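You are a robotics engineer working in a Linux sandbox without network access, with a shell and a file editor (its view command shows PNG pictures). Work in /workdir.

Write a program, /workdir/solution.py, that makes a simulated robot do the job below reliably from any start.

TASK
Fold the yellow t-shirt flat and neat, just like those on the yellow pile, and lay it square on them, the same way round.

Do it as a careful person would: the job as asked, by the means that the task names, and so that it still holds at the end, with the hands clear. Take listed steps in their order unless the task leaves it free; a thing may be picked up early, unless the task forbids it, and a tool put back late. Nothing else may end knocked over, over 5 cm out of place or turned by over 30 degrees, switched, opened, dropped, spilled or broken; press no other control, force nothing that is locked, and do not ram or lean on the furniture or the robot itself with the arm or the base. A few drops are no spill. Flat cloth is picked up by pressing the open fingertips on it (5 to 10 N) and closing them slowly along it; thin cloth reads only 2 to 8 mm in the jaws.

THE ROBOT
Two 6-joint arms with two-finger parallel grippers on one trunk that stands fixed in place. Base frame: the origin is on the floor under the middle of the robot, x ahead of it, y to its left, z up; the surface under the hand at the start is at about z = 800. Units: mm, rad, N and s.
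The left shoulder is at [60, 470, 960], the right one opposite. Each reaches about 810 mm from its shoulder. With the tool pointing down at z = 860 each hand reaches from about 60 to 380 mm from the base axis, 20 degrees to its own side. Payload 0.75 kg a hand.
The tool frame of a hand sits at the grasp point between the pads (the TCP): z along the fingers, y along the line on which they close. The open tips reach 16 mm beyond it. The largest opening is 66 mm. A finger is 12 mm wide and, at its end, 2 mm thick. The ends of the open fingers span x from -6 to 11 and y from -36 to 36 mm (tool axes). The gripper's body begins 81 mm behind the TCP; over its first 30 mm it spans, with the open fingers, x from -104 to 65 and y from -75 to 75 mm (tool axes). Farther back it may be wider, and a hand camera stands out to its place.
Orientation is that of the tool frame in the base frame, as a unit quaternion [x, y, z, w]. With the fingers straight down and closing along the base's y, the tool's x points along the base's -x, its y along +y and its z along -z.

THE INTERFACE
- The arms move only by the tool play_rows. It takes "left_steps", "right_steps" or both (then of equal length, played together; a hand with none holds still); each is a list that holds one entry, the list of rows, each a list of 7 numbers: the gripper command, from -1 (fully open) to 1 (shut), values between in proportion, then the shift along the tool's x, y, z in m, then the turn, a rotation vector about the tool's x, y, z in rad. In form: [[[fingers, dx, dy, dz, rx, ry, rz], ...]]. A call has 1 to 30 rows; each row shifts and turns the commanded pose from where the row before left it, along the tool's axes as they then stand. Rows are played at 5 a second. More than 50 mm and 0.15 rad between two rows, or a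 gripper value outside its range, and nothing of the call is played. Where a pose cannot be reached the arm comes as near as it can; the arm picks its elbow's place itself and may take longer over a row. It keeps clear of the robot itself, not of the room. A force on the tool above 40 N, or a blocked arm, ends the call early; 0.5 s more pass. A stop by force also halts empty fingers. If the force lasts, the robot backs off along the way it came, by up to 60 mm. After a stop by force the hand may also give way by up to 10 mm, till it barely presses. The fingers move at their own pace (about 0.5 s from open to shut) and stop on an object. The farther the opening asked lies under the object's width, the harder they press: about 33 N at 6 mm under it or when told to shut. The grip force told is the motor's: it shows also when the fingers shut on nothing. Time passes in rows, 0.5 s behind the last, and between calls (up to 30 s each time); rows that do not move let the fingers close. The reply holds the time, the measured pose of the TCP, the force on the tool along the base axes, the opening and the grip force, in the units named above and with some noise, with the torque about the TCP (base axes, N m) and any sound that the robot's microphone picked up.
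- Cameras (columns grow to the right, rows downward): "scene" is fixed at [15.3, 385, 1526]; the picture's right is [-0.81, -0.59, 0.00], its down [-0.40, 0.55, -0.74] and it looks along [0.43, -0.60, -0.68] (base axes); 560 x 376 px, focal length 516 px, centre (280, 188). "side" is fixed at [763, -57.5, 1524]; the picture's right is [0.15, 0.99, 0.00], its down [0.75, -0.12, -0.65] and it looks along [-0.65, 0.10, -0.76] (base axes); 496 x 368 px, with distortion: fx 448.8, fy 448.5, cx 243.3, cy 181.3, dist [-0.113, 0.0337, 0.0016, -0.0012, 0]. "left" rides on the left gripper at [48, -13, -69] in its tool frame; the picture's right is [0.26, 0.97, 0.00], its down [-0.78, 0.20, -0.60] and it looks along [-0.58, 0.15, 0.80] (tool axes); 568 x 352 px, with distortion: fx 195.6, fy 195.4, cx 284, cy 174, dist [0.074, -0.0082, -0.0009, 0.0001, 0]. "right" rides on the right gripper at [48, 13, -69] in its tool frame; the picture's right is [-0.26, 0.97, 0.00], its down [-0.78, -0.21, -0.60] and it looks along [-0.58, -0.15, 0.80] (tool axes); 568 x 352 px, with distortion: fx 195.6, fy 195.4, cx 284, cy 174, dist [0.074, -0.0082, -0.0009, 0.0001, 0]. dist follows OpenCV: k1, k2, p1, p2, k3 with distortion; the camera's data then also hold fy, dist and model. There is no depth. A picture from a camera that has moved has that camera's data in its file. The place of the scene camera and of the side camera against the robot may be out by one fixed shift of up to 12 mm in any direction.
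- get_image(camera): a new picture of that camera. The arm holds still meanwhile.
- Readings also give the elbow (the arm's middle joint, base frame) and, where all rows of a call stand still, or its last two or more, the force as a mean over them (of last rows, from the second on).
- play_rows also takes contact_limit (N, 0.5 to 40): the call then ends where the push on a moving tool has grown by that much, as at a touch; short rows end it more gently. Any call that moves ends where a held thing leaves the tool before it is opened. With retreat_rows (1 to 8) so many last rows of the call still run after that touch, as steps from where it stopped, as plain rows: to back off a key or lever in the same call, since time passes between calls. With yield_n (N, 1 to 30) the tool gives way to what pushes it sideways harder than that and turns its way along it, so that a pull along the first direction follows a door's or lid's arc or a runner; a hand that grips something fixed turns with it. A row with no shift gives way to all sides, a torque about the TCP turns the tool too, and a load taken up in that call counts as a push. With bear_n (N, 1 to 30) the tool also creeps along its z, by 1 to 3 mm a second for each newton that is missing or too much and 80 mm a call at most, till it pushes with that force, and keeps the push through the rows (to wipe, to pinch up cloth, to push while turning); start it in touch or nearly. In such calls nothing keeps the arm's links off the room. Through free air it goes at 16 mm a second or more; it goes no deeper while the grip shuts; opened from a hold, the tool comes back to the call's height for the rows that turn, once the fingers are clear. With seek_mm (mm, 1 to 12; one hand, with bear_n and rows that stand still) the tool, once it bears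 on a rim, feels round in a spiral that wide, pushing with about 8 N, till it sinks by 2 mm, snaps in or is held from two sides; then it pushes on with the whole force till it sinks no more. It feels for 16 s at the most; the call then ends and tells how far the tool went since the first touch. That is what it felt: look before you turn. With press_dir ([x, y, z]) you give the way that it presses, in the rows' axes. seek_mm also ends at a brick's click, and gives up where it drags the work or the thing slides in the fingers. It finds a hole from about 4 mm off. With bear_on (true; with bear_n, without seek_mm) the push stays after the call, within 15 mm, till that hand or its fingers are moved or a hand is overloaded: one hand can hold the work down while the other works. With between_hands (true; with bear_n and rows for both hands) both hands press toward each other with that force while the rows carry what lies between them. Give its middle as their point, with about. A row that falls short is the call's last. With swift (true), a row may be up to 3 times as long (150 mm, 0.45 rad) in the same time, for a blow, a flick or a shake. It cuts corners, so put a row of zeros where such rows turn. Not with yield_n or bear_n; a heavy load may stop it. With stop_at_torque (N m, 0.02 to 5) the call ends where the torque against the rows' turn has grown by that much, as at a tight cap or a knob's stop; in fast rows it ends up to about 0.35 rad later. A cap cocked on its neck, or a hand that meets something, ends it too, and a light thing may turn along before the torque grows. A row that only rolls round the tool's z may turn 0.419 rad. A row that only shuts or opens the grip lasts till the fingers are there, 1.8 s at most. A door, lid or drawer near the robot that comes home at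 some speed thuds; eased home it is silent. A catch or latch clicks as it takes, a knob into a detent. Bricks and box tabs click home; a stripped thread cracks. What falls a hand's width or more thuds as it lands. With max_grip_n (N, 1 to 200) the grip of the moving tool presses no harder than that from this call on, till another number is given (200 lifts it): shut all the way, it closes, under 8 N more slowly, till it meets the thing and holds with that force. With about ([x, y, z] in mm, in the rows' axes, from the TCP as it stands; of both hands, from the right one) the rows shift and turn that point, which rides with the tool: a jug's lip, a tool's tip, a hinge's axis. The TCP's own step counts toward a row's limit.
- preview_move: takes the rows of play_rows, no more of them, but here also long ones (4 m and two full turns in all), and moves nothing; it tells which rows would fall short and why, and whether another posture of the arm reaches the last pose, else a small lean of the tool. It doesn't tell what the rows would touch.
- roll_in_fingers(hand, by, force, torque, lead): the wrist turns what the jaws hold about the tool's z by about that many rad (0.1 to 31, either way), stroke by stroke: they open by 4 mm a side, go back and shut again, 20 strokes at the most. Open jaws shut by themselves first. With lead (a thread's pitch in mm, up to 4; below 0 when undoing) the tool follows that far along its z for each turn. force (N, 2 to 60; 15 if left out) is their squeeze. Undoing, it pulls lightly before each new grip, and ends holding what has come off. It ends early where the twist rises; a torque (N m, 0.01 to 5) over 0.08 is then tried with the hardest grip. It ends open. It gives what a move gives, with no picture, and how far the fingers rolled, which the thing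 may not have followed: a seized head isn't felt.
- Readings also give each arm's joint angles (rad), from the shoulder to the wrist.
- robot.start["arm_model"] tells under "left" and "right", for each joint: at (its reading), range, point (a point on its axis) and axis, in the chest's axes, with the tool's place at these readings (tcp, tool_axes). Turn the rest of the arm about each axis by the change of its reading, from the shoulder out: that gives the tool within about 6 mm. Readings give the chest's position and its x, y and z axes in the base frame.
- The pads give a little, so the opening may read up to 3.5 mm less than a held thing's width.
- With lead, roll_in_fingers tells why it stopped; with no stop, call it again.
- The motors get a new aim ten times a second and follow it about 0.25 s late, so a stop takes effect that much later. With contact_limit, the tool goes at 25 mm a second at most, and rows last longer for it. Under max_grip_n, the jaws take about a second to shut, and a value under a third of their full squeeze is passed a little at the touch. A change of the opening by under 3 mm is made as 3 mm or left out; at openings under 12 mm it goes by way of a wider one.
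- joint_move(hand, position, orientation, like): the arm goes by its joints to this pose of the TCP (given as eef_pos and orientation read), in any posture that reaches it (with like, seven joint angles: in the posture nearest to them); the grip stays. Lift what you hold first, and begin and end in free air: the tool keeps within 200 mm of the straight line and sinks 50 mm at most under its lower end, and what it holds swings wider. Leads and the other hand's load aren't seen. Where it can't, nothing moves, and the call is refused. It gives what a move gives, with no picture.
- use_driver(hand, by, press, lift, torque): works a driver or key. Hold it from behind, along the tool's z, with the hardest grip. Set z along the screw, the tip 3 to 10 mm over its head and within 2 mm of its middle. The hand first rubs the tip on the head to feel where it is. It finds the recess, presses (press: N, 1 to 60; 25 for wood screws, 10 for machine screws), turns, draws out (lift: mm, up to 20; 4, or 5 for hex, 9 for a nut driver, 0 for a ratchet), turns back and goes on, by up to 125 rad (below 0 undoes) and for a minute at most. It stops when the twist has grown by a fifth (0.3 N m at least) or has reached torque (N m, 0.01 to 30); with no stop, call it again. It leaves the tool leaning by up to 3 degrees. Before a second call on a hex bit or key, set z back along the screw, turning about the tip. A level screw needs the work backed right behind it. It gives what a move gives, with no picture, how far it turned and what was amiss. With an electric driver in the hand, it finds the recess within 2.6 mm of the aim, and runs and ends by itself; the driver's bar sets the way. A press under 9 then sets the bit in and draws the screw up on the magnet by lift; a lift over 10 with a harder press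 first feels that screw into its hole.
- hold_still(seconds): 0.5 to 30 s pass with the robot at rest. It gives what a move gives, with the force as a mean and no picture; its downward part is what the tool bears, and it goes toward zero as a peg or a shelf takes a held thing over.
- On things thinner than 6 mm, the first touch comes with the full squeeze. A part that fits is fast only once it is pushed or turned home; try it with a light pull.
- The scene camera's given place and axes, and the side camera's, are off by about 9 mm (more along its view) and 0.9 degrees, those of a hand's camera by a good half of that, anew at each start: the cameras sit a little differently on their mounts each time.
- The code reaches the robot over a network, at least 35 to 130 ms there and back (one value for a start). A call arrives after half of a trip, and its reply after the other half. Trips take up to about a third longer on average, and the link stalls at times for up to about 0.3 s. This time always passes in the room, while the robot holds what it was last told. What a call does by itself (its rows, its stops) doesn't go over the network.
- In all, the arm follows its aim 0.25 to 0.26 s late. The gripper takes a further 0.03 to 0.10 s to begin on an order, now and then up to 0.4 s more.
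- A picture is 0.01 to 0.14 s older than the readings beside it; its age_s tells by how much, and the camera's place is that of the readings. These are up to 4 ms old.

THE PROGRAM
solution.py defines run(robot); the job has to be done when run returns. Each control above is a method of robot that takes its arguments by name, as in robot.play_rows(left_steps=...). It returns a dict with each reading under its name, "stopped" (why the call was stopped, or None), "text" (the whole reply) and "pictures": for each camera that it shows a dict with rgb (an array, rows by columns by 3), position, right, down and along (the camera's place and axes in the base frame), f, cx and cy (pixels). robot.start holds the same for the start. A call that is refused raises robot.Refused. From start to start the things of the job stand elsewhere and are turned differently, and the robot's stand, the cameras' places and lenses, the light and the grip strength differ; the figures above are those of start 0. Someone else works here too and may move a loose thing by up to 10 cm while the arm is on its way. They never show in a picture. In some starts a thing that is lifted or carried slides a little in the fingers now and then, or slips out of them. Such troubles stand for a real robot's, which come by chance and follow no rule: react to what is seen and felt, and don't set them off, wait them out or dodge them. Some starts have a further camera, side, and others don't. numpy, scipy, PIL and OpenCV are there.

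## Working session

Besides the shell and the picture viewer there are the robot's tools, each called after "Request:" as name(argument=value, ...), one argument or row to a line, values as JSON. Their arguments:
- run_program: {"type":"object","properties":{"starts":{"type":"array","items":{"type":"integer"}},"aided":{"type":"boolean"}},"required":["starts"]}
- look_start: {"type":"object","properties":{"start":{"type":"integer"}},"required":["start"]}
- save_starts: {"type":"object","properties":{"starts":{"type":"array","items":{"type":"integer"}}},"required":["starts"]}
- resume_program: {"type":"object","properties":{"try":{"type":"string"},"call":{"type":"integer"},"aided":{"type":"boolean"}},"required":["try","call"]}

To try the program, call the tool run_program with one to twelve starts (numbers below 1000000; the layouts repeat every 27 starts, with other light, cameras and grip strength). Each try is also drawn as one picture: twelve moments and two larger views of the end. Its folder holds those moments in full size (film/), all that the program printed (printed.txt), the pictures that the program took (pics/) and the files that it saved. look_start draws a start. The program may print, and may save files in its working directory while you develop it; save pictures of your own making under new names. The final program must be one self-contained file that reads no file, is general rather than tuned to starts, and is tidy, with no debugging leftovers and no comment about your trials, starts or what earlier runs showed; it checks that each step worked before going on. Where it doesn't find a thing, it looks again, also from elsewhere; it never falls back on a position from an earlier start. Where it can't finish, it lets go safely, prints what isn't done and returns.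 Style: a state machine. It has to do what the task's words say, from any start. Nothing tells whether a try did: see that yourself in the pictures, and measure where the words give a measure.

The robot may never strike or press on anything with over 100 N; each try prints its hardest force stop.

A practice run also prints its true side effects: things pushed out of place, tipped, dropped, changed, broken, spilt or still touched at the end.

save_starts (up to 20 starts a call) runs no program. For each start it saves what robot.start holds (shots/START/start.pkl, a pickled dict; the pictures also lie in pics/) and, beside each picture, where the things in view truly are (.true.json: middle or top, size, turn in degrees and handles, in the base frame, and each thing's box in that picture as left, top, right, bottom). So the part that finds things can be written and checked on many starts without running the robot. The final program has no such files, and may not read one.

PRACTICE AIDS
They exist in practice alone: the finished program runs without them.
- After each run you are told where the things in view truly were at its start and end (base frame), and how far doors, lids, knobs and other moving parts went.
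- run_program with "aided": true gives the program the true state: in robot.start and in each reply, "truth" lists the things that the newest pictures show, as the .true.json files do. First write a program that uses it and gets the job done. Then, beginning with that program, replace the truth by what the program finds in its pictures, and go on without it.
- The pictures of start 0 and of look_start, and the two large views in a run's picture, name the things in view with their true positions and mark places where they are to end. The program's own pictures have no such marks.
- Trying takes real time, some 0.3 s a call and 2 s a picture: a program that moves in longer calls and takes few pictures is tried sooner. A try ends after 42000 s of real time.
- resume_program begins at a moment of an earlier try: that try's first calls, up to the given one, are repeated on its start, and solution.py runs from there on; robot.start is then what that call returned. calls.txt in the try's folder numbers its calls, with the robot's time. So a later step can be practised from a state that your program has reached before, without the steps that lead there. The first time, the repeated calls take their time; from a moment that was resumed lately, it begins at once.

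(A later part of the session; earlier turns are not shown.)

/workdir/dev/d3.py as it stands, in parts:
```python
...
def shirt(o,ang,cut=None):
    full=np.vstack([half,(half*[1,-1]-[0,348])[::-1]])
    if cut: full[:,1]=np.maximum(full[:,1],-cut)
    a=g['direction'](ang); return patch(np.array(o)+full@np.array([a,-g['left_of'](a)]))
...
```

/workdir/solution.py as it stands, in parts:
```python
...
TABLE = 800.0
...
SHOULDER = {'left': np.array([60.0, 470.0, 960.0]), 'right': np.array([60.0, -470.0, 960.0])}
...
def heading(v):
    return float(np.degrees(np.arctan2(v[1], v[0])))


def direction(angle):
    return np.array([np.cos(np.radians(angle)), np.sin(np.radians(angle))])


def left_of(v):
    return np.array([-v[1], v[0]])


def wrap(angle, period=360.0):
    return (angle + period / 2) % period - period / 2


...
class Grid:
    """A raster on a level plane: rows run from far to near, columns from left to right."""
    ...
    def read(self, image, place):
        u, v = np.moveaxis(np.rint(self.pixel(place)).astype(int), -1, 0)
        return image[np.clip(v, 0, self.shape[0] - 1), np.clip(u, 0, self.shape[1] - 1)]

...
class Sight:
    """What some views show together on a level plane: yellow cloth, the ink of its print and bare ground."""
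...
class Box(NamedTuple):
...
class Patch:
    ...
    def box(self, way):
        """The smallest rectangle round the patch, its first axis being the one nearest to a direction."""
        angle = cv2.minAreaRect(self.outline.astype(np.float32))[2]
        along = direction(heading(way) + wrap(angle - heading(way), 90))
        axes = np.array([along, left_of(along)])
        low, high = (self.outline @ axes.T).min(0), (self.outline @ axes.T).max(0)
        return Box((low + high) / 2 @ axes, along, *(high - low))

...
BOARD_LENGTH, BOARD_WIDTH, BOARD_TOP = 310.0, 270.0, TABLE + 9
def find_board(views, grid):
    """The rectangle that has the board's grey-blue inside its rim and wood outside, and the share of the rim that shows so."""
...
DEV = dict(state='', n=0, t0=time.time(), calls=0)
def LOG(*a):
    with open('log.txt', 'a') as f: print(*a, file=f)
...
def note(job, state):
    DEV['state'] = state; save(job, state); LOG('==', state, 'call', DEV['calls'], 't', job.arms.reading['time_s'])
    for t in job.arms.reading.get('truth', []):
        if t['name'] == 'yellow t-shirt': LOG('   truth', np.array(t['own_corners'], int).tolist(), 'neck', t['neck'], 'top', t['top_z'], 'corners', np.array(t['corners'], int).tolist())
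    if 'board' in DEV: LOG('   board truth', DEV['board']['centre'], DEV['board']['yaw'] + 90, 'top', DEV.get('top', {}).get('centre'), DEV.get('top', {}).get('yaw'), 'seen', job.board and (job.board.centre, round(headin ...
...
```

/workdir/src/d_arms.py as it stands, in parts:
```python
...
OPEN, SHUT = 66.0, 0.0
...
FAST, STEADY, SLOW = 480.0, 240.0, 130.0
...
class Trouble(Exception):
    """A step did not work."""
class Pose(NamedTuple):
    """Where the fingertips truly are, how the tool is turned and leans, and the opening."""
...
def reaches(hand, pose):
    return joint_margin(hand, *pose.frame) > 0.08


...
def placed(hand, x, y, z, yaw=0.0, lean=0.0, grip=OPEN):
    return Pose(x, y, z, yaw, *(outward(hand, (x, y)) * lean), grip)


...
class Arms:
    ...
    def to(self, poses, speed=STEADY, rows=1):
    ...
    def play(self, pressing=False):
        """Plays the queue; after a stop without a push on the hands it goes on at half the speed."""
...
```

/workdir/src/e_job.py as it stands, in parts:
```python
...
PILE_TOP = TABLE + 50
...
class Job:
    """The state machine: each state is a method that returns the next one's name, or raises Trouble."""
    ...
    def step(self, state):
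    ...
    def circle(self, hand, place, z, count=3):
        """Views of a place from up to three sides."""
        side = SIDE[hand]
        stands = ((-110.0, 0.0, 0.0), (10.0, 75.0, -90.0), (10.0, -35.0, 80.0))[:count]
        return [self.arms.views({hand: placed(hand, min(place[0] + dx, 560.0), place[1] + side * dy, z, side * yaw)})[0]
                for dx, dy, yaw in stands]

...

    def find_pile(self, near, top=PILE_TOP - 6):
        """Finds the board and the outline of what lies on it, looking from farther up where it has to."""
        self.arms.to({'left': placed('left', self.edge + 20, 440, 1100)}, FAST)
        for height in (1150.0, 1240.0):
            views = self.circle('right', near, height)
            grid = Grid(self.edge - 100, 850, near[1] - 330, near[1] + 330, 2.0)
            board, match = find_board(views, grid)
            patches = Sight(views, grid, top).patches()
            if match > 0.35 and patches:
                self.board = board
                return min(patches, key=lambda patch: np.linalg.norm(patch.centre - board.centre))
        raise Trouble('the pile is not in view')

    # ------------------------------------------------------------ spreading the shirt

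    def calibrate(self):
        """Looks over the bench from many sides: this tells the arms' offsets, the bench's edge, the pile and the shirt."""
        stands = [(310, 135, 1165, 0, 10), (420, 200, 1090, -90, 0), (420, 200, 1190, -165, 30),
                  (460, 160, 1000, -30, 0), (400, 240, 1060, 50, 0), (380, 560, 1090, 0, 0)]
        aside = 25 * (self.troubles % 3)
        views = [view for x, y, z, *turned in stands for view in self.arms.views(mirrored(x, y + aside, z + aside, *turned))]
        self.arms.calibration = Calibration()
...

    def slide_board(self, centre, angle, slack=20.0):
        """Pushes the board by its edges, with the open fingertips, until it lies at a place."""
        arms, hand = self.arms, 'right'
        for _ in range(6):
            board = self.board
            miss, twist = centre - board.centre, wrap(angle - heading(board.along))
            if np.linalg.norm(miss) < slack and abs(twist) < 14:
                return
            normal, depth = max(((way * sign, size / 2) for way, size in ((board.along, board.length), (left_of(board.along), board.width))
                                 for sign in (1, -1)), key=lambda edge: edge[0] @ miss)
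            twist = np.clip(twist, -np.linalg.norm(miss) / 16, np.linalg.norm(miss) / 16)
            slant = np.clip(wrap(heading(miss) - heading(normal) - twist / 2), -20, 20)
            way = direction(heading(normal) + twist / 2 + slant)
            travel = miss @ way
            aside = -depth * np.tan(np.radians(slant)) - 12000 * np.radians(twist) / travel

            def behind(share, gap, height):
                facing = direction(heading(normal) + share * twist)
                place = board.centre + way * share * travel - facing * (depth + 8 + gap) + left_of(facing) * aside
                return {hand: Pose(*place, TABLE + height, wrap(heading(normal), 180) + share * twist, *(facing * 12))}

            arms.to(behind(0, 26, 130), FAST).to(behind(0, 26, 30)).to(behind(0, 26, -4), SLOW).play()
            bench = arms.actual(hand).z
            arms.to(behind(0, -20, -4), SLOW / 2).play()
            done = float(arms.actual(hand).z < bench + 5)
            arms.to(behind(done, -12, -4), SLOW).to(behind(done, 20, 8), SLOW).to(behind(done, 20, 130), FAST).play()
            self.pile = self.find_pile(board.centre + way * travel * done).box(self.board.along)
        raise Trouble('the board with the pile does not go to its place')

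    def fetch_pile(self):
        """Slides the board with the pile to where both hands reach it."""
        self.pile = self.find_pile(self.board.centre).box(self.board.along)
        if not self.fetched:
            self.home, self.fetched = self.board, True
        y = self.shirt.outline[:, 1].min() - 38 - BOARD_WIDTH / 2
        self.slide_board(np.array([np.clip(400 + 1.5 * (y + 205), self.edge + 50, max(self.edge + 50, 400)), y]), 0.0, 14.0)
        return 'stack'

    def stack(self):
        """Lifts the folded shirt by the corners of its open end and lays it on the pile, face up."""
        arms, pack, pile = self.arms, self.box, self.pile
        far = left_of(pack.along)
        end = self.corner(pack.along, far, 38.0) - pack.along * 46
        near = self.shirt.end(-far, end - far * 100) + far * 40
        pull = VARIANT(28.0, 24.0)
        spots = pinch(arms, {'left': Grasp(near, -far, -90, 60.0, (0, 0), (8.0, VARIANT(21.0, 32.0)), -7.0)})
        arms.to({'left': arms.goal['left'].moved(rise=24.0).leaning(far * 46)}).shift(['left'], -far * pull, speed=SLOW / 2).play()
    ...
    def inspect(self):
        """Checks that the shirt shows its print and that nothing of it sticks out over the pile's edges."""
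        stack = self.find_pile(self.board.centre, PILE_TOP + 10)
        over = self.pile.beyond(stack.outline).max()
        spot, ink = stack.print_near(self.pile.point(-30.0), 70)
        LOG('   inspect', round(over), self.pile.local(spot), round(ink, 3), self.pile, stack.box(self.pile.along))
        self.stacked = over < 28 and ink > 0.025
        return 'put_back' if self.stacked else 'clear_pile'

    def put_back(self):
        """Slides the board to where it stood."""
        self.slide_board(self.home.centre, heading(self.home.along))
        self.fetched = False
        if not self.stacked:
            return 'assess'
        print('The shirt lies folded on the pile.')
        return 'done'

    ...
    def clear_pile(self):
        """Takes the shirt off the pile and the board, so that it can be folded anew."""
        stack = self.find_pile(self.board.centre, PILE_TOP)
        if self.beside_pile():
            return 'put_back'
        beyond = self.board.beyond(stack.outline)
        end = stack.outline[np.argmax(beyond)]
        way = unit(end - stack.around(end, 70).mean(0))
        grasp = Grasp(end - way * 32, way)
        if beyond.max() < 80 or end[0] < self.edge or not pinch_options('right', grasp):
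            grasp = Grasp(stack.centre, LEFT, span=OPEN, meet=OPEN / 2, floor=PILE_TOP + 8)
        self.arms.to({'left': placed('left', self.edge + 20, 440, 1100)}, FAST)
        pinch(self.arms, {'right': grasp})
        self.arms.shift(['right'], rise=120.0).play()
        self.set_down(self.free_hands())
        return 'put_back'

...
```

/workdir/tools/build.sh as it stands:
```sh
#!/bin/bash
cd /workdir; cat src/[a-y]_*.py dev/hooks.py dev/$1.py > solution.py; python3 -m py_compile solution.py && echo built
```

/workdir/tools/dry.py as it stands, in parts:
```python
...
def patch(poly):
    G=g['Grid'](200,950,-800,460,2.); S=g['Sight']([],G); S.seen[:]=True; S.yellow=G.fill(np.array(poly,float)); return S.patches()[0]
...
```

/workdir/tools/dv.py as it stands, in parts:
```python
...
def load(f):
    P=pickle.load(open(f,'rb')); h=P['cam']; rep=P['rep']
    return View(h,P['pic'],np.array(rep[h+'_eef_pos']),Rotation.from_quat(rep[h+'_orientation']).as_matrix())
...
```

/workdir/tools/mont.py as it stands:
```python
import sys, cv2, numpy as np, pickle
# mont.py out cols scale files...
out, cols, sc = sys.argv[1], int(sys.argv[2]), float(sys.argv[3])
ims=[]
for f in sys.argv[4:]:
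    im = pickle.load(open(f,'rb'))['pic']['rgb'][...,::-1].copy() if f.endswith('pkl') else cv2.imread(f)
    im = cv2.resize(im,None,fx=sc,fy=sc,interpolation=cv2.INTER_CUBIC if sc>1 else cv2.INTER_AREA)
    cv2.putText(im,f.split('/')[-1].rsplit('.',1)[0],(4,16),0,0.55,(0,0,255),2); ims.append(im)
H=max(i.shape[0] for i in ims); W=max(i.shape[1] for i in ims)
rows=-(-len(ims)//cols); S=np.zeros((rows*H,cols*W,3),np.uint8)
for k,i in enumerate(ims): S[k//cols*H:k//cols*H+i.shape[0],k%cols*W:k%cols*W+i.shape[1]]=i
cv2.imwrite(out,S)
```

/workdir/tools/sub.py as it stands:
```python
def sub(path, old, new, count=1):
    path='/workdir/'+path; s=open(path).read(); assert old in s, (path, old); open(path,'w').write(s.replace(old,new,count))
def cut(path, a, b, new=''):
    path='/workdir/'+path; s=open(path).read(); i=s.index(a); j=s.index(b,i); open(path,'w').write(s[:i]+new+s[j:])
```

```bash
cd /workdir; python3 - <<'E'
exec(open('tools/sub.py').read())
open('src/d_arms.py','a').write('''

# ---------------------------------------------------------------- sliding the board

RUN_UP = 30.0


def extents(states):
    """How far boards (x, y, heading) reach ahead, to the left and to the right."""
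    x, y, angle = np.atleast_2d(states).T
    cos, sin = np.abs(direction(angle))
    half = (BOARD_LENGTH * sin + BOARD_WIDTH * cos) / 2
    return np.column_stack([x + (BOARD_LENGTH * cos + BOARD_WIDTH * sin) / 2, y + half, half - y])


def plan_push(board, goal, slack, edge, leftmost):
    """The first of up to three pushes that bring the board within a slack of a goal (x, y, heading), or None if it is there.

    Each push starts on the bench, goes through the board's middle and turns the board square to itself.
    It is given as its heading, how far behind the middle it begins and ends, and the board's travel.
    """
    def off(states):
        miss = (states - goal) / slack
        return np.maximum(np.hypot(miss[:, 0], miss[:, 1]), np.abs(miss[:, 2]))

    states, costs, firsts = np.array([[*board.centre, heading(board.along)]]), np.zeros(1), None
    if off(states)[0] < 1:
        return None
    room = np.maximum(extents(states), extents(goal))[0] + (40.0, 5.0, 30.0)
    room[1] = max(room[1], leftmost)
    plans = []
    for _ in range(3):
        row, side, turned, travel = (choice.ravel() for choice in np.meshgrid(
            np.arange(len(states)), (0, 90, 180, 270), np.arange(-24.0, 25.0, 3.0), (0, 45, 90, 140, 200, 270, 350)))
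        place, angle = states[row, :2], states[row, 2] + turned
        way = direction(angle + side).T
        travel = np.where(travel, travel, ((goal[:2] - place) * way).sum(1))
        depth, (cos, sin) = np.where(side % 180, BOARD_WIDTH, BOARD_LENGTH) / 2, np.abs(direction(turned))
        behind = (depth + sin * OPEN / 2) / cos + RUN_UP
        start = place - way * behind[:, None]
        stretch = np.linalg.norm(start - SHOULDER['right'][:2], axis=1)
        ends = np.column_stack([place + way * travel[:, None], angle])
        cost = costs[row] + 0.4 + np.abs(turned) / 80 + np.maximum(stretch - 640, 0) / 100
        push = np.column_stack([angle + side, behind, depth, travel]) if firsts is None else firsts[row]
        keep = np.flatnonzero((start[:, 0] + np.abs(way[:, 1]) * OPEN / 2 > edge + 20) & (ends[:, 0] > edge + 35) & (stretch < 735)
                              & (travel > 8 + 3.5 * np.abs(turned)) & (extents(ends) < room).all(1))
        if not len(keep):
            break
        total = (cost + np.maximum(off(ends), 0.3) + 3 * np.maximum(off(ends) - 0.7, 0))[keep]
        keep = keep[np.argsort(total)[:400]]
        states, costs, firsts = ends[keep], cost[keep], push[keep]
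        plans.append((total.min(), tuple(firsts[0])))
    if not plans:
        raise Trouble('the board cannot be pushed')
    return min(plans)[1]


def push_board(arms, centre, push, edge):
    """Pushes with the right hand's open fingertips, which glide on the bench; one that starts off the bench is held a little higher."""
    angle, behind, depth, travel = push
    way = direction(angle)
    start, end = centre - way * behind, centre + way * (travel - depth + 2)
    overhangs = start[0] - abs(way[1]) * OPEN / 2 < edge + 20
    tilt = 3.0 * overhangs * left_of(way) * np.sign(way[1])

    def at(place, height):
        poses = [Pose(*place, TABLE + height, wrap(angle, 180), *(way * lean + tilt)) for lean in range(8, -50, -3)]
        return {'right': next((pose for pose in poses if reaches('right', pose)), poses[3])}

    arms.to(at(start, 130), FAST).to(at(start, 30)).to(at(start, -4), SLOW).to(at(start + way * (RUN_UP + 10), -4), SLOW / 2)
    for place in np.linspace(start, end, int(travel / 100) + 2)[1:]:
        arms.to(at(place, -4), SLOW)
    arms.to(at(end - way * 30, 8), SLOW).to(at(end - way * 30, 130), FAST).play()
''')
cut('src/e_job.py','    def slide_board(self','    def stack(self):','''    def slide_board(self, goal, slack, leftmost=-60.0):
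        """Pushes the board, looking after each push, until it lies at a goal (x, y, heading)."""
        for _ in range(8):
            push = plan_push(self.board, np.array(goal), slack, self.edge, leftmost)
            LOG('   board', self.board.centre, round(heading(self.board.along)), 'goal', np.array(goal), 'push', push and np.array(push))
            if push is None:
                return
            push_board(self.arms, self.board.centre, push, self.edge)
            self.locate_board(self.board.centre + direction(push[0]) * push[3])
        raise Trouble('the board with the pile does not go to its place')

    def slide_home(self):
        self.slide_board((*self.home.centre, heading(self.home.along)), (26.0, 26.0, 15.0))
        self.fetched = False

    def fetch_pile(self):
        """Slides the board with the pile to where both hands reach it."""
        self.locate_board(self.board.centre)
        if not self.fetched:
            self.home, self.fetched = self.board, True
        collar = self.shirt.outline[:, 1].min()
        y = collar - 40 - BOARD_WIDTH / 2
        x = np.clip(395 + 1.5 * (y + 205), self.edge + 50, max(self.edge + 50, 395))
        self.slide_board((x, y, 0.0), (20.0, 13.0, 10.0), collar - 25)
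        self.pile = self.find_pile().box(self.board.along)
        return 'stack'

''')
cut('src/e_job.py','    def find_pile(self','    # ------------------------------------------------------------ spreading','''    def locate_board(self, near):
        """Finds the board from above a place; where it does not show there, from more sides and farther up."""
        self.arms.to({'left': placed('left', self.edge + 20, 440, 1100)}, FAST)
        for height, count in ((1150.0, 1), (1170.0, 3), (1260.0, 3)):
            board, match = find_board(self.circle('right', near, height, count), self.grid_round(near))
            if match > 0.35:
                self.board = board
                return
        raise Trouble('the board with the pile is not in view')

    def grid_round(self, place):
        return Grid(self.edge - 140, 850, place[1] - 330, place[1] + 330, 2.0)

    def find_pile(self, top=PILE_TOP - 6):
        """The outline of what lies on the board."""
        self.arms.to({'left': placed('left', self.edge + 20, 440, 1100)}, FAST)
        near = self.board.centre
        patches = Sight(self.circle('right', near, 1150.0), self.grid_round(near), top).patches()
        if not patches:
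            raise Trouble('the pile is not in view')
        return min(patches, key=lambda patch: np.linalg.norm(patch.centre - near))

''')
sub('src/e_job.py','self.find_pile(self.board.centre, PILE_TOP + 10)','self.find_pile(PILE_TOP + 10)')
sub('src/e_job.py','self.find_pile(self.board.centre, PILE_TOP)','self.find_pile(PILE_TOP)')
sub('src/e_job.py','''        self.slide_board(self.home.centre, heading(self.home.along))
        self.fetched = False
        if not self.stacked:''','''        self.locate_board(self.board.centre)
        self.slide_home()
        if not self.stacked:''')
sub('src/e_job.py','''        self.find_pile(self.board.centre)
        if self.stacked:''','''        self.locate_board(self.board.centre)
        if self.stacked:''')
sub('src/e_job.py','''                self.find_pile(self.board.centre)
                self.slide_board(self.home.centre, heading(self.home.along))
                self.fetched = False
''','''                self.locate_board(self.board.centre)
                self.slide_home()
''')
E
cat > dev/e6.py <<'E'
def run(robot):
    job = Job(robot); arms = job.arms
    job.step('calibrate'); note(job, 'fetch')
    job.locate_board(job.board.centre); job.home = job.board
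    y = max(min(job.shirt.outline[:, 1].min() - 165, -200), -420)
    job.slide_board((max(job.edge + 50, 395.), y, 0.0), (20., 13., 10.), y + 150); note(job, 'back'); print('at', job.board.centre, arms.reading['time_s'])
    job.slide_home(); note(job, 'end')
E
tools/build.sh e6; export OMP_NUM_THREADS=1; cat > /tmp/t3.py <<'E'
import time
exec(open('/workdir/solution.py').read().split('# ================================================================ DEV')[0])
np.set_printoptions(precision=0,suppress=True)
for E,home in ((270,(514,-475,-15)),(270,(464,-686,15)),(270,(514,-686,-15)),(320,(526,-643,-9)),(320,(514,-520,12)),(370,(566,-662,-6))):
    mid=(max(E+50,395),-205-25*(E>350),0)
    for a,b,sl,lm in ((home,mid,(20,13,10),mid[1]+150),(mid,home,(26,26,15),-60)):
        s=np.array(a,float); o=[]; t=time.time()
        for k in range(8):
            p=plan_push(Box(s[:2],direction(s[2]),310,270),np.array(b,float),sl,E,lm)
            if p is None: break
            s=np.array([*(s[:2]+direction(p[0])*p[3]),wrap(p[0],90)]); o.append(f'{np.array(p)[[0,3]]}->{s}')
        print(E,a,b,*o,round(time.time()-t,1))
E
python3 /tmp/t3.py; python3 - <<'E'
import json,glob
for n in range(27):
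    t=json.load(open(sorted(glob.glob(f'/workdir/shots/{n}/pics/*scene.true.json'))[0]))
    t=t['things'] if isinstance(t,dict) and 'things' in t else t
    print(n,[(x['name'][:12],[round(v) for v in x.get('centre',x.get('middle',[0,0]))[:2]],x.get('yaw')) for x in t if x['name'] in('yellow t-shirt','shirt board')])
E
```

```text
built
270 (514, -475, -15) (395, -205, 0) [168. 140.]->[ 377. -446.  -12.] [ 87. 242.]->[ 390. -205.   -3.] 0.2
270 (395, -205, 0) (514, -475, -15) [294. 200.]->[ 476. -388.   24.] [15. 45.]->[ 520. -376.   15.] [261.  99.]->[ 504. -473.   -9.] 0.4
270 (464, -686, 15) (395, -205, 0) [186.  45.]->[ 419. -691.    6.] [ 93. 486.]->[ 394. -205.    3.] 0.2
270 (395, -205, 0) (464, -686, 15) [279. 486.]->[ 471. -685.    9.] 0.1
270 (514, -686, -15) (395, -205, 0) [ 93. 487.]->[ 489. -200.    3.] [183.  90.]->[ 399. -205.    3.] 0.2
270 (395, -205, 0) (514, -686, -15) [285. 350.]->[ 486. -543.   15.] [264. 139.]->[ 471. -681.   -6.] [-12.  45.]->[ 515. -691.  -12.] 0.4
320 (526, -643, -9) (395, -205, 0) [177. 154.]->[ 372. -635.   -3.] [ 87. 431.]->[ 395. -205.   -3.] 0.2
320 (395, -205, 0) (526, -643, -9) [291. 350.]->[ 520. -532.   21.] [267. 111.]->[ 515. -642.   -3.] 0.2
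320 (514, -520, 12) (395, -205, 0) [183. 102.]->[ 412. -525.    3.] [ 93. 321.]->[ 395. -205.    3.] 0.2
320 (395, -205, 0) (514, -520, 12) [288. 336.]->[ 499. -525.   18.] 0.1
370 (566, -662, -6) (420, -230, 0) [ 93. 439.]->[ 543. -224.    3.] [183. 123.]->[ 420. -230.    3.] 0.1
370 (420, -230, 0) (566, -662, -6) [288. 456.]->[ 561. -664.   18.] [ 87. 350.]->[ 579. -314.   -3.] [267. 348.]->[ 561. -662.   -3.] 0.3
0 [('yellow t-shi', [436, -144], None)]
1 [('yellow t-shi', [471, 54], None)]
2 [('yellow t-shi', [487, -161], None)]
3 [('yellow t-shi', [624, -256], None)]
4 [('yellow t-shi', [487, -83], None), ('shirt board', [491, -567], -75.0)]
5 [('yellow t-shi', [454, -85], None)]
6 [('yellow t-shi', [474, -53], None)]
7 [('yellow t-shi', [483, -59], None)]
8 [('yellow t-shi', [458, -162], None)]
9 [('yellow t-shi', [521, -68], None)]
10 [('yellow t-shi', [487, -157], None)]
11 [('yellow t-shi', [498, -142], None), ('shirt board', [480, -619], -108.0)]
12 [('yellow t-shi', [510, -56], None)]
13 [('yellow t-shi', [481, -196], None)]
14 [('yellow t-shi', [519, -148], None)]
15 [('yellow t-shi', [493, -157], None)]
16 [('yellow t-shi', [481, -172], None)]
17 [('yellow t-shi', [467, -202], None)]
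18 [('yellow t-shi', [557, -201], None)]
19 [('yellow t-shi', [493, -216], None)]
20 [('yellow t-shi', [449, -95], None)]
21 [('yellow t-shi', [437, -98], None)]
22 [('yellow t-shi', [476, -219], None)]
23 [('yellow t-shi', [458, -274], None)]
24 [('yellow t-shi', [481, -132], None)]
25 [('yellow t-shi', [472, -147], None)]
26 [('yellow t-shi', [510, -24], None)]
```

```bash
cd /workdir; python3 - <<'E'
exec(open('tools/sub.py').read())
sub('src/d_arms.py','cost = costs[row] + 0.4 + np.abs(turned) / 80','cost = costs[row] + 0.4 + travel / 250 + np.abs(turned) / 80')
sub('src/d_arms.py','''        total = (cost + np.maximum(off(ends), 0.3) + 3 * np.maximum(off(ends) - 0.7, 0))[keep]''','''        total = (cost + np.maximum(off(ends), 0.3) + 2 * np.maximum(off(ends) - 0.7, 0))[keep]''')
sub('src/e_job.py','(26.0, 26.0, 15.0)','(28.0, 28.0, 17.0)')
E
sed -i 's/(26,26,15)/(28,28,17)/' /tmp/t3.py; tools/build.sh e6; export OMP_NUM_THREADS=1; python3 /tmp/t3.py
```

```text
built
270 (514, -475, -15) (395, -205, 0) [165. 140.]->[ 379. -439.  -15.] [ 87. 234.]->[ 391. -205.   -3.] 0.2
270 (395, -205, 0) (514, -475, -15) [294. 200.]->[ 476. -388.   24.] [15. 45.]->[ 520. -376.   15.] [261.  99.]->[ 504. -473.   -9.] 0.4
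270 (464, -686, 15) (395, -205, 0) [102. 270.]->[ 408. -422.   12.] [ 93. 217.]->[ 396. -205.    3.] 0.2
270 (395, -205, 0) (464, -686, 15) [279. 486.]->[ 471. -685.    9.] 0.1
270 (514, -686, -15) (395, -205, 0) [ 93. 487.]->[ 489. -200.    3.] [183.  90.]->[ 399. -205.    3.] 0.2
270 (395, -205, 0) (514, -686, -15) [288. 350.]->[ 503. -538.   18.] [267. 140.]->[ 496. -678.   -3.] 0.3
320 (526, -643, -9) (395, -205, 0) [183. 108.]->[ 418. -649.    3.] [ 93. 444.]->[ 395. -205.    3.] 0.2
320 (395, -205, 0) (526, -643, -9) [291. 350.]->[ 520. -532.   21.] [267. 111.]->[ 515. -642.   -3.] 0.2
320 (514, -520, 12) (395, -205, 0) [183. 102.]->[ 412. -525.    3.] [ 93. 321.]->[ 395. -205.    3.] 0.2
320 (395, -205, 0) (514, -520, 12) [288. 336.]->[ 499. -525.   18.] 0.1
370 (566, -662, -6) (420, -230, 0) [105. 350.]->[ 475. -324.   15.] [186.  45.]->[ 431. -329.    6.] [93. 99.]->[ 425. -230.    3.] 0.3
370 (420, -230, 0) (566, -662, -6) [288. 350.]->[ 528. -563.   18.] [288.  45.]->[ 542. -606.   18.] [276.  59.]->[ 548. -664.    6.] 0.4
```

Request:
run_program(
  starts=[1,4,6,9,12,21,26,25],
)

```text
start 1: the program ran to its end; ended at 58 s after 34 calls; force stops 0; side effects: none; picture: runs/025_start1/film.png
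truly, at the start (base frame, mm): yellow t-shirt middle [471.0, 54.0, 832.0], its own corners (two of the hem, then the upper outer ends) [[442.0, 107.0, 801.0], [496.0, 64.0, 801.0], [479.0, -53.0, 804.0], [440.0, 21.0, 801.0]], the middle of its top edge [441.0, 34.0, 859.0], 18% lying open
truly, at the end (base frame, mm): yellow t-shirt middle [471.0, 54.0, 832.0], its own corners (two of the hem, then the upper outer ends) [[442.0, 107.0, 801.0], [496.0, 64.0, 801.0], [479.0, -53.0, 804.0], [440.0, 21.0, 801.0]], the middle of its top edge [441.0, 34.0, 859.0], 18% lying open; folded yellow t-shirt middle [470.0, -459.0, 840.0], turned -71.0 degrees; folded yellow t-shirt middle [472.0, -460.0, 819.0], turned -74.0 degrees; unstapled canvas middle [420.0, 600.0, 810.0], turned 90.0 degrees; shirt board middle [470.0, -465.0, 804.0], turned -73.0 degrees; staple gun lever middle [625.0, 627.0, 937.0], turned to -0.0 degrees (shut 0.0, open 22.0)
truly, parts that move: staple gun lever turns from 0 (shut) to 22 (open) degrees: -0 at the start, -0 to -0 on the way, -0 at the end; sharpener button slides from 0 (shut) to 4 (open) mm: -0 at the start, -0 to -0 on the way, -0 at the end; top plan chest drawer slides from 0 (shut) to 613 (open) mm: 0 at the start, 0 to 0 on the way, 0 at the end
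14 calibrate | at [ 398.  -222.9] 39.3

start 4: the program ran to its end; ended at 50 s after 31 calls; force stops 0; side effects: none; picture: runs/025_start4/film.png
truly, at the start (base frame, mm): yellow t-shirt middle [487.0, -83.0, 832.0], its own corners (two of the hem, then the upper outer ends) [[464.0, -27.0, 801.0], [513.0, -76.0, 801.0], [482.0, -190.0, 804.0], [453.0, -113.0, 801.0]], the middle of its top edge [455.0, -100.0, 859.0], 18% lying open; folded yellow t-shirt middle [490.0, -560.0, 840.0], turned -74.0 degrees; folded yellow t-shirt middle [493.0, -562.0, 819.0], turned -76.0 degrees; shirt board middle [491.0, -567.0, 804.0], turned -75.0 degrees
truly, at the end (base frame, mm): yellow t-shirt middle [487.0, -83.0, 832.0], its own corners (two of the hem, then the upper outer ends) [[464.0, -27.0, 801.0], [513.0, -76.0, 801.0], [482.0, -190.0, 804.0], [453.0, -113.0, 801.0]], the middle of its top edge [455.0, -100.0, 859.0], 18% lying open; unstapled canvas middle [420.0, 500.0, 810.0], turned 90.0 degrees; folded yellow t-shirt middle [510.0, -556.0, 840.0], turned -72.0 degrees; folded yellow t-shirt middle [513.0, -558.0, 819.0], turned -75.0 degrees; staple gun lever middle [625.0, 528.0, 937.0], turned to -0.0 degrees (shut 0.0, open 22.0); shirt board middle [511.0, -563.0, 804.0], turned -73.0 degrees
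truly, parts that move: staple gun lever turns from 0 (shut) to 22 (open) degrees: -0 at the start, -0 to -0 on the way, -0 at the end
14 calibrate | at [ 396.  -370.6] 39.7

start 6: the program crashed; ended at 41 s after 27 calls; force stops 1, the hardest at 49 N; side effects: shirt board was pushed out of place; picture: runs/025_start6/film.png
truly, at the start (base frame, mm): yellow t-shirt middle [474.0, -53.0, 832.0], its own corners (two of the hem, then the upper outer ends) [[478.0, 8.0, 801.0], [501.0, -57.0, 801.0], [423.0, -146.0, 804.0], [430.0, -64.0, 801.0]], the middle of its top edge [438.0, -53.0, 859.0], 18% lying open
truly, at the end (base frame, mm): yellow t-shirt middle [474.0, -53.0, 832.0], its own corners (two of the hem, then the upper outer ends) [[478.0, 8.0, 801.0], [501.0, -57.0, 801.0], [423.0, -146.0, 804.0], [430.0, -64.0, 801.0]], the middle of its top edge [438.0, -53.0, 859.0], 18% lying open; folded yellow t-shirt middle [403.0, -352.0, 819.0], turned -94.0 degrees; shirt board middle [406.0, -342.0, 804.0], turned -92.0 degrees; folded yellow t-shirt middle [406.0, -342.0, 840.0], turned -91.0 degrees; unstapled canvas middle [420.0, 600.0, 810.0], turned 90.0 degrees; staple gun lever middle [625.0, 628.0, 937.0], turned to -0.0 degrees (shut 0.0, open 22.0)
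truly, parts that move: staple gun lever turns from 0 (shut) to 22 (open) degrees: -0 at the start, -0 to -0 on the way, -0 at the end; sharpener button slides from 0 (shut) to 4 (open) mm: -0 at the start, -0 to -0 on the way, -0 at the end; shavings tray slides from 0 (shut) to 55 (open) mm: 0 at the start, 0 to 0 on the way, 0 at the end
13 calibrate | at [ 406.  -343.1] 37.3
Traceback (most recent call last):
  File "solution.py", line 1688, in run
    job.slide_home(); note(job, 'end')
    ~~~~~~~~~~~~~~^^
  File "solution.py", line 1441, in slide_home
    self.slide_board((*self.home.centre, heading(self.home.along)), (28.0, 28.0, 17.0))
    ~~~~~~~~~~~~~~~~^^^^^^^^^^^^^^^^^^^^^^^^^^^^^^^^^^^^^^^^^^^^^^^^^^^^^^^^^^^^^^^^^^^
  File "solution.py", line 1436, in slide_board
    push_board(self.arms, self.board.centre, push, self.edge)
    ~~~~~~~~~~^^^^^^^^^^^^^^^^^^^^^^^^^^^^^^^^^^^^^^^^^^^^^^^
  File "solution.py", line 1007, in push_board
    arms.to(at(end - way * 30, 8), SLOW).to(at(end - way * 30, 130), FAST).play()
    ~~~~~~~~~~~~~~~~~~~~~~~~~~~~~~~~~~~~~~~~~~~~~~~~~~~~~~~~~~~~~~~~~~~~~~~~~~~^^
  File "solution.py", line 738, in play
    raise Trouble(stop)
<run_path>.Trouble: stopped in row 13 (right hand): the force on the tool passed its limit at 49 N (the readings are from after the stop); the commanded pose is now the measured one

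start 9: the program ran to its end; ended at 57 s after 34 calls; force stops 0; side effects: none; picture: runs/025_start9/film.png
truly, at the start (base frame, mm): yellow t-shirt middle [521.0, -68.0, 832.0], its own corners (two of the hem, then the upper outer ends) [[493.0, -14.0, 801.0], [546.0, -58.0, 801.0], [525.0, -174.0, 804.0], [489.0, -100.0, 801.0]], the middle of its top edge [490.0, -87.0, 859.0], 18% lying open
truly, at the end (base frame, mm): yellow t-shirt middle [521.0, -68.0, 832.0], its own corners (two of the hem, then the upper outer ends) [[493.0, -14.0, 801.0], [546.0, -58.0, 801.0], [525.0, -174.0, 804.0], [489.0, -100.0, 801.0]], the middle of its top edge [490.0, -87.0, 859.0], 18% lying open; unstapled canvas middle [420.0, 500.0, 810.0], turned 90.0 degrees; folded yellow t-shirt middle [475.0, -571.0, 840.0], turned -73.0 degrees; folded yellow t-shirt middle [478.0, -573.0, 819.0], turned -75.0 degrees; shirt board middle [477.0, -580.0, 804.0], turned -73.0 degrees; staple gun lever middle [625.0, 527.0, 937.0], turned to -0.0 degrees (shut 0.0, open 22.0)
truly, parts that move: staple gun lever turns from 0 (shut) to 22 (open) degrees: -0 at the start, -0 to -0 on the way, -0 at the end; sharpener button slides from 0 (shut) to 4 (open) mm: -0 at the start, -0 to -0 on the way, -0 at the end
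14 calibrate | at [ 398. -347.] 38.8

start 12: the program ran to its end; ended at 62 s after 35 calls; force stops 0; side effects: none; picture: runs/025_start12/film.png
truly, at the start (base frame, mm): yellow t-shirt middle [510.0, -56.0, 832.0], its own corners (two of the hem, then the upper outer ends) [[483.0, -2.0, 801.0], [535.0, -47.0, 801.0], [512.0, -163.0, 804.0], [478.0, -88.0, 801.0]], the middle of its top edge [479.0, -75.0, 859.0], 18% lying open; unstapled canvas middle [470.0, 600.0, 810.0], turned 90.0 degrees
truly, at the end (base frame, mm): yellow t-shirt middle [510.0, -55.0, 832.0], its own corners (two of the hem, then the upper outer ends) [[483.0, -2.0, 801.0], [535.0, -47.0, 801.0], [515.0, -149.0, 804.0], [478.0, -88.0, 801.0]], the middle of its top edge [479.0, -74.0, 859.0], 17% lying open; folded yellow t-shirt middle [483.0, -480.0, 840.0], turned -83.0 degrees; folded yellow t-shirt middle [485.0, -483.0, 819.0], turned -85.0 degrees; unstapled canvas middle [470.0, 600.0, 810.0], turned 90.0 degrees; shirt board middle [482.0, -486.0, 804.0], turned -84.0 degrees; staple gun lever middle [675.0, 628.0, 937.0], turned to -0.0 degrees (shut 0.0, open 22.0)
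truly, parts that move: staple gun lever turns from 0 (shut) to 22 (open) degrees: -0 at the start, -0 to -0 on the way, -0 at the end; sharpener button slides from 0 (shut) to 4 (open) mm: -0 at the start, -0 to -0 on the way, -0 at the end
13 calibrate | at [ 398.  -334.9] 37.0

start 21: the program crashed; ended at 44 s after 27 calls; force stops 1, the hardest at 40 N; side effects: shirt board was pushed out of place; picture: runs/025_start21/film.png
truly, at the start (base frame, mm): yellow t-shirt middle [437.0, -98.0, 832.0], its own corners (two of the hem, then the upper outer ends) [[419.0, -40.0, 801.0], [464.0, -93.0, 801.0], [422.0, -204.0, 804.0], [400.0, -125.0, 801.0]], the middle of its top edge [403.0, -112.0, 859.0], 18% lying open
truly, at the end (base frame, mm): yellow t-shirt middle [438.0, -95.0, 833.0], its own corners (two of the hem, then the upper outer ends) [[419.0, -40.0, 801.0], [464.0, -93.0, 801.0], [441.0, -165.0, 801.0], [400.0, -124.0, 801.0]], the middle of its top edge [403.0, -109.0, 860.0], 16% lying open; folded yellow t-shirt middle [420.0, -320.0, 819.0], turned -98.0 degrees; shirt board middle [423.0, -307.0, 804.0], turned -97.0 degrees; folded yellow t-shirt middle [422.0, -307.0, 840.0], turned -96.0 degrees; unstapled canvas middle [420.0, 550.0, 810.0], turned 90.0 degrees; staple gun lever middle [625.0, 577.0, 937.0], turned to -0.0 degrees (shut 0.0, open 22.0)
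truly, parts that move: staple gun lever turns from 0 (shut) to 22 (open) degrees: -0 at the start, -0 to -0 on the way, -0 at the end; sharpener button slides from 0 (shut) to 4 (open) mm: -0 at the start, -0 to -0 on the way, -0 at the end
14 calibrate | at [ 402.  -397.7] 38.0
Traceback (most recent call last):
  File "solution.py", line 1688, in run
    job.slide_home(); note(job, 'end')
    ~~~~~~~~~~~~~~^^
  File "solution.py", line 1441, in slide_home
    self.slide_board((*self.home.centre, heading(self.home.along)), (28.0, 28.0, 17.0))
    ~~~~~~~~~~~~~~~~^^^^^^^^^^^^^^^^^^^^^^^^^^^^^^^^^^^^^^^^^^^^^^^^^^^^^^^^^^^^^^^^^^^
  File "solution.py", line 1436, in slide_board
    push_board(self.arms, self.board.centre, push, self.edge)
    ~~~~~~~~~~^^^^^^^^^^^^^^^^^^^^^^^^^^^^^^^^^^^^^^^^^^^^^^^
  File "solution.py", line 1007, in push_board
    arms.to(at(end - way * 30, 8), SLOW).to(at(end - way * 30, 130), FAST).play()
    ~~~~~~~~~~~~~~~~~~~~~~~~~~~~~~~~~~~~~~~~~~~~~~~~~~~~~~~~~~~~~~~~~~~~~~~~~~~^^
  File "solution.py", line 738, in play
    raise Trouble(stop)
<run_path>.Trouble: stopped in row 21 (right hand): the force on the tool passed its limit at 40 N (the readings are from after the stop); the commanded pose is now the measured one

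start 26: the program ran to its end; ended at 47 s after 30 calls; force stops 0; side effects: none; picture: runs/025_start26/film.png
truly, at the start (base frame, mm): yellow t-shirt middle [510.0, -24.0, 832.0], its own corners (two of the hem, then the upper outer ends) [[494.0, 34.0, 801.0], [537.0, -20.0, 801.0], [493.0, -130.0, 804.0], [473.0, -50.0, 801.0]], the middle of its top edge [476.0, -37.0, 859.0], 18% lying open
truly, at the end (base frame, mm): yellow t-shirt middle [510.0, -24.0, 832.0], its own corners (two of the hem, then the upper outer ends) [[494.0, 34.0, 801.0], [537.0, -20.0, 801.0], [493.0, -130.0, 804.0], [473.0, -50.0, 801.0]], the middle of its top edge [476.0, -37.0, 859.0], 18% lying open; unstapled canvas middle [420.0, 550.0, 810.0], turned 90.0 degrees; folded yellow t-shirt middle [494.0, -524.0, 840.0], turned -77.0 degrees; folded yellow t-shirt middle [496.0, -525.0, 819.0], turned -80.0 degrees; shirt board middle [493.0, -523.0, 804.0], turned -78.0 degrees; staple gun lever middle [625.0, 577.0, 937.0], turned to -0.0 degrees (shut 0.0, open 22.0)
truly, parts that move: staple gun lever turns from 0 (shut) to 22 (open) degrees: -0 at the start, -0 to -0 on the way, -0 at the end; sharpener button slides from 0 (shut) to 4 (open) mm: -0 at the start, -0 to -0 on the way, -0 at the end; shavings tray slides from 0 (shut) to 55 (open) mm: 0 at the start, 0 to 0 on the way, 0 at the end
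13 calibrate | at [ 408. -317.] 38.1

start 25: the program crashed; ended at 51 s after 30 calls; force stops 1, the hardest at 49 N; side effects: shirt board was pushed out of place; picture: runs/025_start25/film.png
truly, at the start (base frame, mm): yellow t-shirt middle [472.0, -147.0, 832.0], its own corners (two of the hem, then the upper outer ends) [[441.0, -95.0, 801.0], [496.0, -136.0, 801.0], [482.0, -254.0, 804.0], [442.0, -182.0, 801.0]], the middle of its top edge [442.0, -168.0, 859.0], 18% lying open
truly, at the end (base frame, mm): yellow t-shirt middle [472.0, -147.0, 832.0], its own corners (two of the hem, then the upper outer ends) [[441.0, -95.0, 801.0], [496.0, -136.0, 801.0], [482.0, -254.0, 804.0], [442.0, -182.0, 801.0]], the middle of its top edge [442.0, -168.0, 859.0], 18% lying open; folded yellow t-shirt middle [479.0, -529.0, 819.0], turned -82.0 degrees; shirt board middle [477.0, -535.0, 804.0], turned -80.0 degrees; folded yellow t-shirt middle [476.0, -527.0, 840.0], turned -79.0 degrees; unstapled canvas middle [420.0, 500.0, 810.0], turned 90.0 degrees; staple gun lever middle [625.0, 528.0, 937.0], turned to -0.0 degrees (shut 0.0, open 22.0)
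truly, parts that move: staple gun lever turns from 0 (shut) to 22 (open) degrees: -0 at the start, -0 to -0 on the way, -0 at the end
14 calibrate | at [ 394.  -415.6] 38.7
Traceback (most recent call last):
  File "solution.py", line 1688, in run
    job.slide_home(); note(job, 'end')
    ~~~~~~~~~~~~~~^^
  File "solution.py", line 1441, in slide_home
    self.slide_board((*self.home.centre, heading(self.home.along)), (28.0, 28.0, 17.0))
    ~~~~~~~~~~~~~~~~^^^^^^^^^^^^^^^^^^^^^^^^^^^^^^^^^^^^^^^^^^^^^^^^^^^^^^^^^^^^^^^^^^^
  File "solution.py", line 1436, in slide_board
    push_board(self.arms, self.board.centre, push, self.edge)
    ~~~~~~~~~~^^^^^^^^^^^^^^^^^^^^^^^^^^^^^^^^^^^^^^^^^^^^^^^
  File "solution.py", line 1007, in push_board
    arms.to(at(end - way * 30, 8), SLOW).to(at(end - way * 30, 130), FAST).play()
    ~~~~~~~~~~~~~~~~~~~~~~~~~~~~~~~~~~~~~~~~~~~~~~~~~~~~~~~~~~~~~~~~~~~~~~~~~~~^^
  File "solution.py", line 738, in play
    raise Trouble(stop)
<run_path>.Trouble: stopped in row 10 (right hand): the force on the tool passed its limit at 49 N (the readings are from after the stop); the commanded pose is now the measured one
```

```bash
cd /workdir; for s in 6 21 25 1 12; do echo "=== $s"; sed -n '/== fetch/,$p' runs/025_start$s/log.txt | grep -v "1150\|1100\|^  #\|truth \[\[" | cut -c1-230; done; python3 tools/mont.py view/a.png 3 1.0 runs/025_start6/film/*1[01]*.png runs/025_start21/film/*1[01]*.png  2>&1 | tail -1; ls runs/025_start6/film
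```

```text
=== 6
== fetch call 18 t 13.3
   board [ 504. -478.] -3 goal [ 395. -337.    0.] push [177.  185.  155.  116.2]
      r [571, -481, 930, -3, -8, 0] err=[ 0.1  3.1 -1.8] F=[-2.  -0.6 -2.5] open=66.1   
   board [ 390.  -475.9] -3 goal [ 395. -337.    0.] push [ 87. 165. 135. 139.]
      r [389, -500, 930, 87, 0, 8] err=[ 0.2  2.5 -4.3] F=[-0.1  1.2 -0.9] open=66.1   
   board [ 406.  -343.1] -3 goal [ 395. -337.    0.] push None
== back call 26 t 37.3
   board [ 406.  -343.1] -3 goal [ 504. -478.   -3.] push [ 78.  171.9 135.   90. ]
      r [391, -415, 930, 78, 2, 8] err=[ -19.   -92.2 -127.9] F=[-0.1  0.5  1.4] open=66.1 ['stopped in row 13 (right hand): the force on the tool passed its limit at 49 N (the readings are from after the stop); the commanded pose
=== 21
== fetch call 18 t 13.5
   board [ 512. -530.] -6 goal [ 395. -387.    0.] push [177.  186.9 155.  124.3]
      r [571, -533, 930, -3, -8, 0] err=[-2.  -0.9  0.5] F=[-1.3  0.2 -1.4] open=66.0   
   board [ 390.  -529.5] -3 goal [ 395. -387.    0.] push [ 87. 165. 135. 140.]
      r [389, -552, 930, 87, 0, 8] err=[-1.2  0.5 -5.4] F=[-1.  -1.2 -1.4] open=66.0   
   board [ 402.  -397.7] -3 goal [ 395. -387.    0.] push None
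== back call 26 t 38.0
   board [ 402.  -397.7] -3 goal [ 512. -530.   -6.] push [ 81.  169.2 135.  140. ]
      r [398, -420, 930, 81, 1, 8] err=[  -0.6  -21.6 -127.6] F=[-0.8  1.9  4.4] open=66.0 ['stopped in row 21 (right hand): the force on the tool passed its limit at 40 N (the readings are from after the stop); the commanded pose
=== 25
== fetch call 18 t 13.8
   board [ 518. -586.] -6 goal [ 395. -420.    0.] push [ 93.  171.9 135.  172.2]
      r [518, -577, 930, -87, 0, 8] err=[ 0.1  1.4 -2.8] F=[ 0.4  0.6 -1.2] open=65.9   
   board [ 502. -410.] 3 goal [ 395. -420.    0.] push [183.  185.  155.  107.4]
      r [578, -406, 930, 3, -8, 0] err=[-0.1  1.2  0.5] F=[-0.6  0.2 -1.9] open=65.9   
   board [ 394.  -415.6] 3 goal [ 395. -420.    0.] push None
== back call 26 t 38.7
   board [ 394.  -415.6] 3 goal [ 518. -586.   -6.] push [297.  192.5 135.  140. ]
      r [384, -395, 930, -63, 1, -8] err=[-0.4  0.  -0.9] F=[ 0.4  0.  -1.1] open=65.9   
   board [ 474.  -540.4] 9 goal [ 518. -586.   -6.] push [  9.  185.  155.   36.3]
      r [329, -563, 930, 9, 7, 4] err=[ -35.3   -2.3 -126.9] F=[-0.7  2.7  6.7] open=65.5 ['stopped in row 10 (right hand): the force on the tool passed its limit at 49 N (the readings are from after the stop); the commanded pose 
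=== 1
== fetch call 18 t 13.6
   board [ 490. -480.] 6 goal [ 395. -229.    0.] push [183.  186.9 155.   81.7]
      r [591, -475, 930, 3, -8, 0] err=[-2.2  4.6 -1.4] F=[-1.1 -0.1 -1.7] open=66.1   
   board [ 410.  -476.3] 3 goal [ 395. -229.    0.] push [ 93.  165.  135.  247.7]
      r [406, -392, 808, -87, 0, 8] err=[-0.4  4.  -2.8] F=[ 1.3  0.9 -1.2] open=66.1   
      r [406, -392, 930, -87, 0, 8] err=[-0.2  3.  -1.8] F=[-0.3  0.1 -1.5] open=66.1   
   board [ 398.  -222.9] 3 goal [ 395. -229.    0.] push None
== back call 27 t 39.3
   board [ 398.  -222.9] 3 goal [ 490. -480.    6.] push [288.  178.6 135.  270. ]
      r [436, -339, 802, -72, 2, -8] err=[-1.1  1.4  1.3] F=[-1.1 -0.9 -0.8] open=66.1   
      r [431, -325, 930, -72, 2, -8] err=[ 1.3  1.5 -1.2] F=[-0.1 -0.3 -2.4] open=66.1   
   board [ 518.  -457.7] 20 goal [ 490. -480.    6.] push [193.5 189.3 155.   32.4]
      r [664, -423, 930, 14, 10, 2] err=[2.8 4.9 0.5] F=[-1.1  1.  -0.8] open=66.1   
   board [ 482.  -463.3] 18 goal [ 490. -480.    6.] push None
== end call 34 t 57.8
=== 12
== fetch call 18 t 13.4
   board [ 492. -488.] -2 goal [ 395. -339.    0.] push [178.5 185.  155.   90. ]
      r [585, -490, 930, -2, -8, 0] err=[2.5 4.1 0.4] F=[ 1.  -0.1 -1.2] open=66.0   
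   board [ 402.  -483.6] -2 goal [ 395. -339.    0.] push [ 91.5 166.9 135.  144.8]
      r [402, -502, 930, -88, 0, 8] err=[ 0.7  2.2 -3.1] F=[ 0.9  0.2 -1.9] open=66.0   
   board [ 398.  -334.9] 2 goal [ 395. -339.    0.] push None
== back call 26 t 37.0
   board [ 398.  -334.9] 2 goal [ 492.  -488.    -1.5] push [ 91.5 165.  135.   45. ]
      r [401, -453, 930, -88, 0, 8] err=[1.  2.  0.1] F=[ 1.6  0.  -0.6] open=66.0   
   board [ 396.  -283.9] 2 goal [ 492.  -488.    -1.5] push [295.5 192.5 135.  140. ]
      r [386, -263, 930, -64, 1, -9] err=[-1.1  1.5  1.4] F=[-0.3  0.1 -1.5] open=66.0   
   board [ 486.  -408.3] 10 goal [ 492.  -488.    -1.5] push [271.5 171.9 135.   79.8]
      r [484, -325, 930, -88, 0, -8] err=[1.  1.3 0.2] F=[ 0.1 -0.2 -1.6] open=66.0   
   board [ 480.  -482.1] 6 goal [ 492.  -488.    -1.5] push None
== end call 35 t 61.7
00_0s.png
01_6s.png
02_6s.png
03_11s.png
04_20s.png
05_20s.png
06_27s.png
07_27s.png
08_35s.png
09_41s.png
10_41s.png
11_41s.png
```

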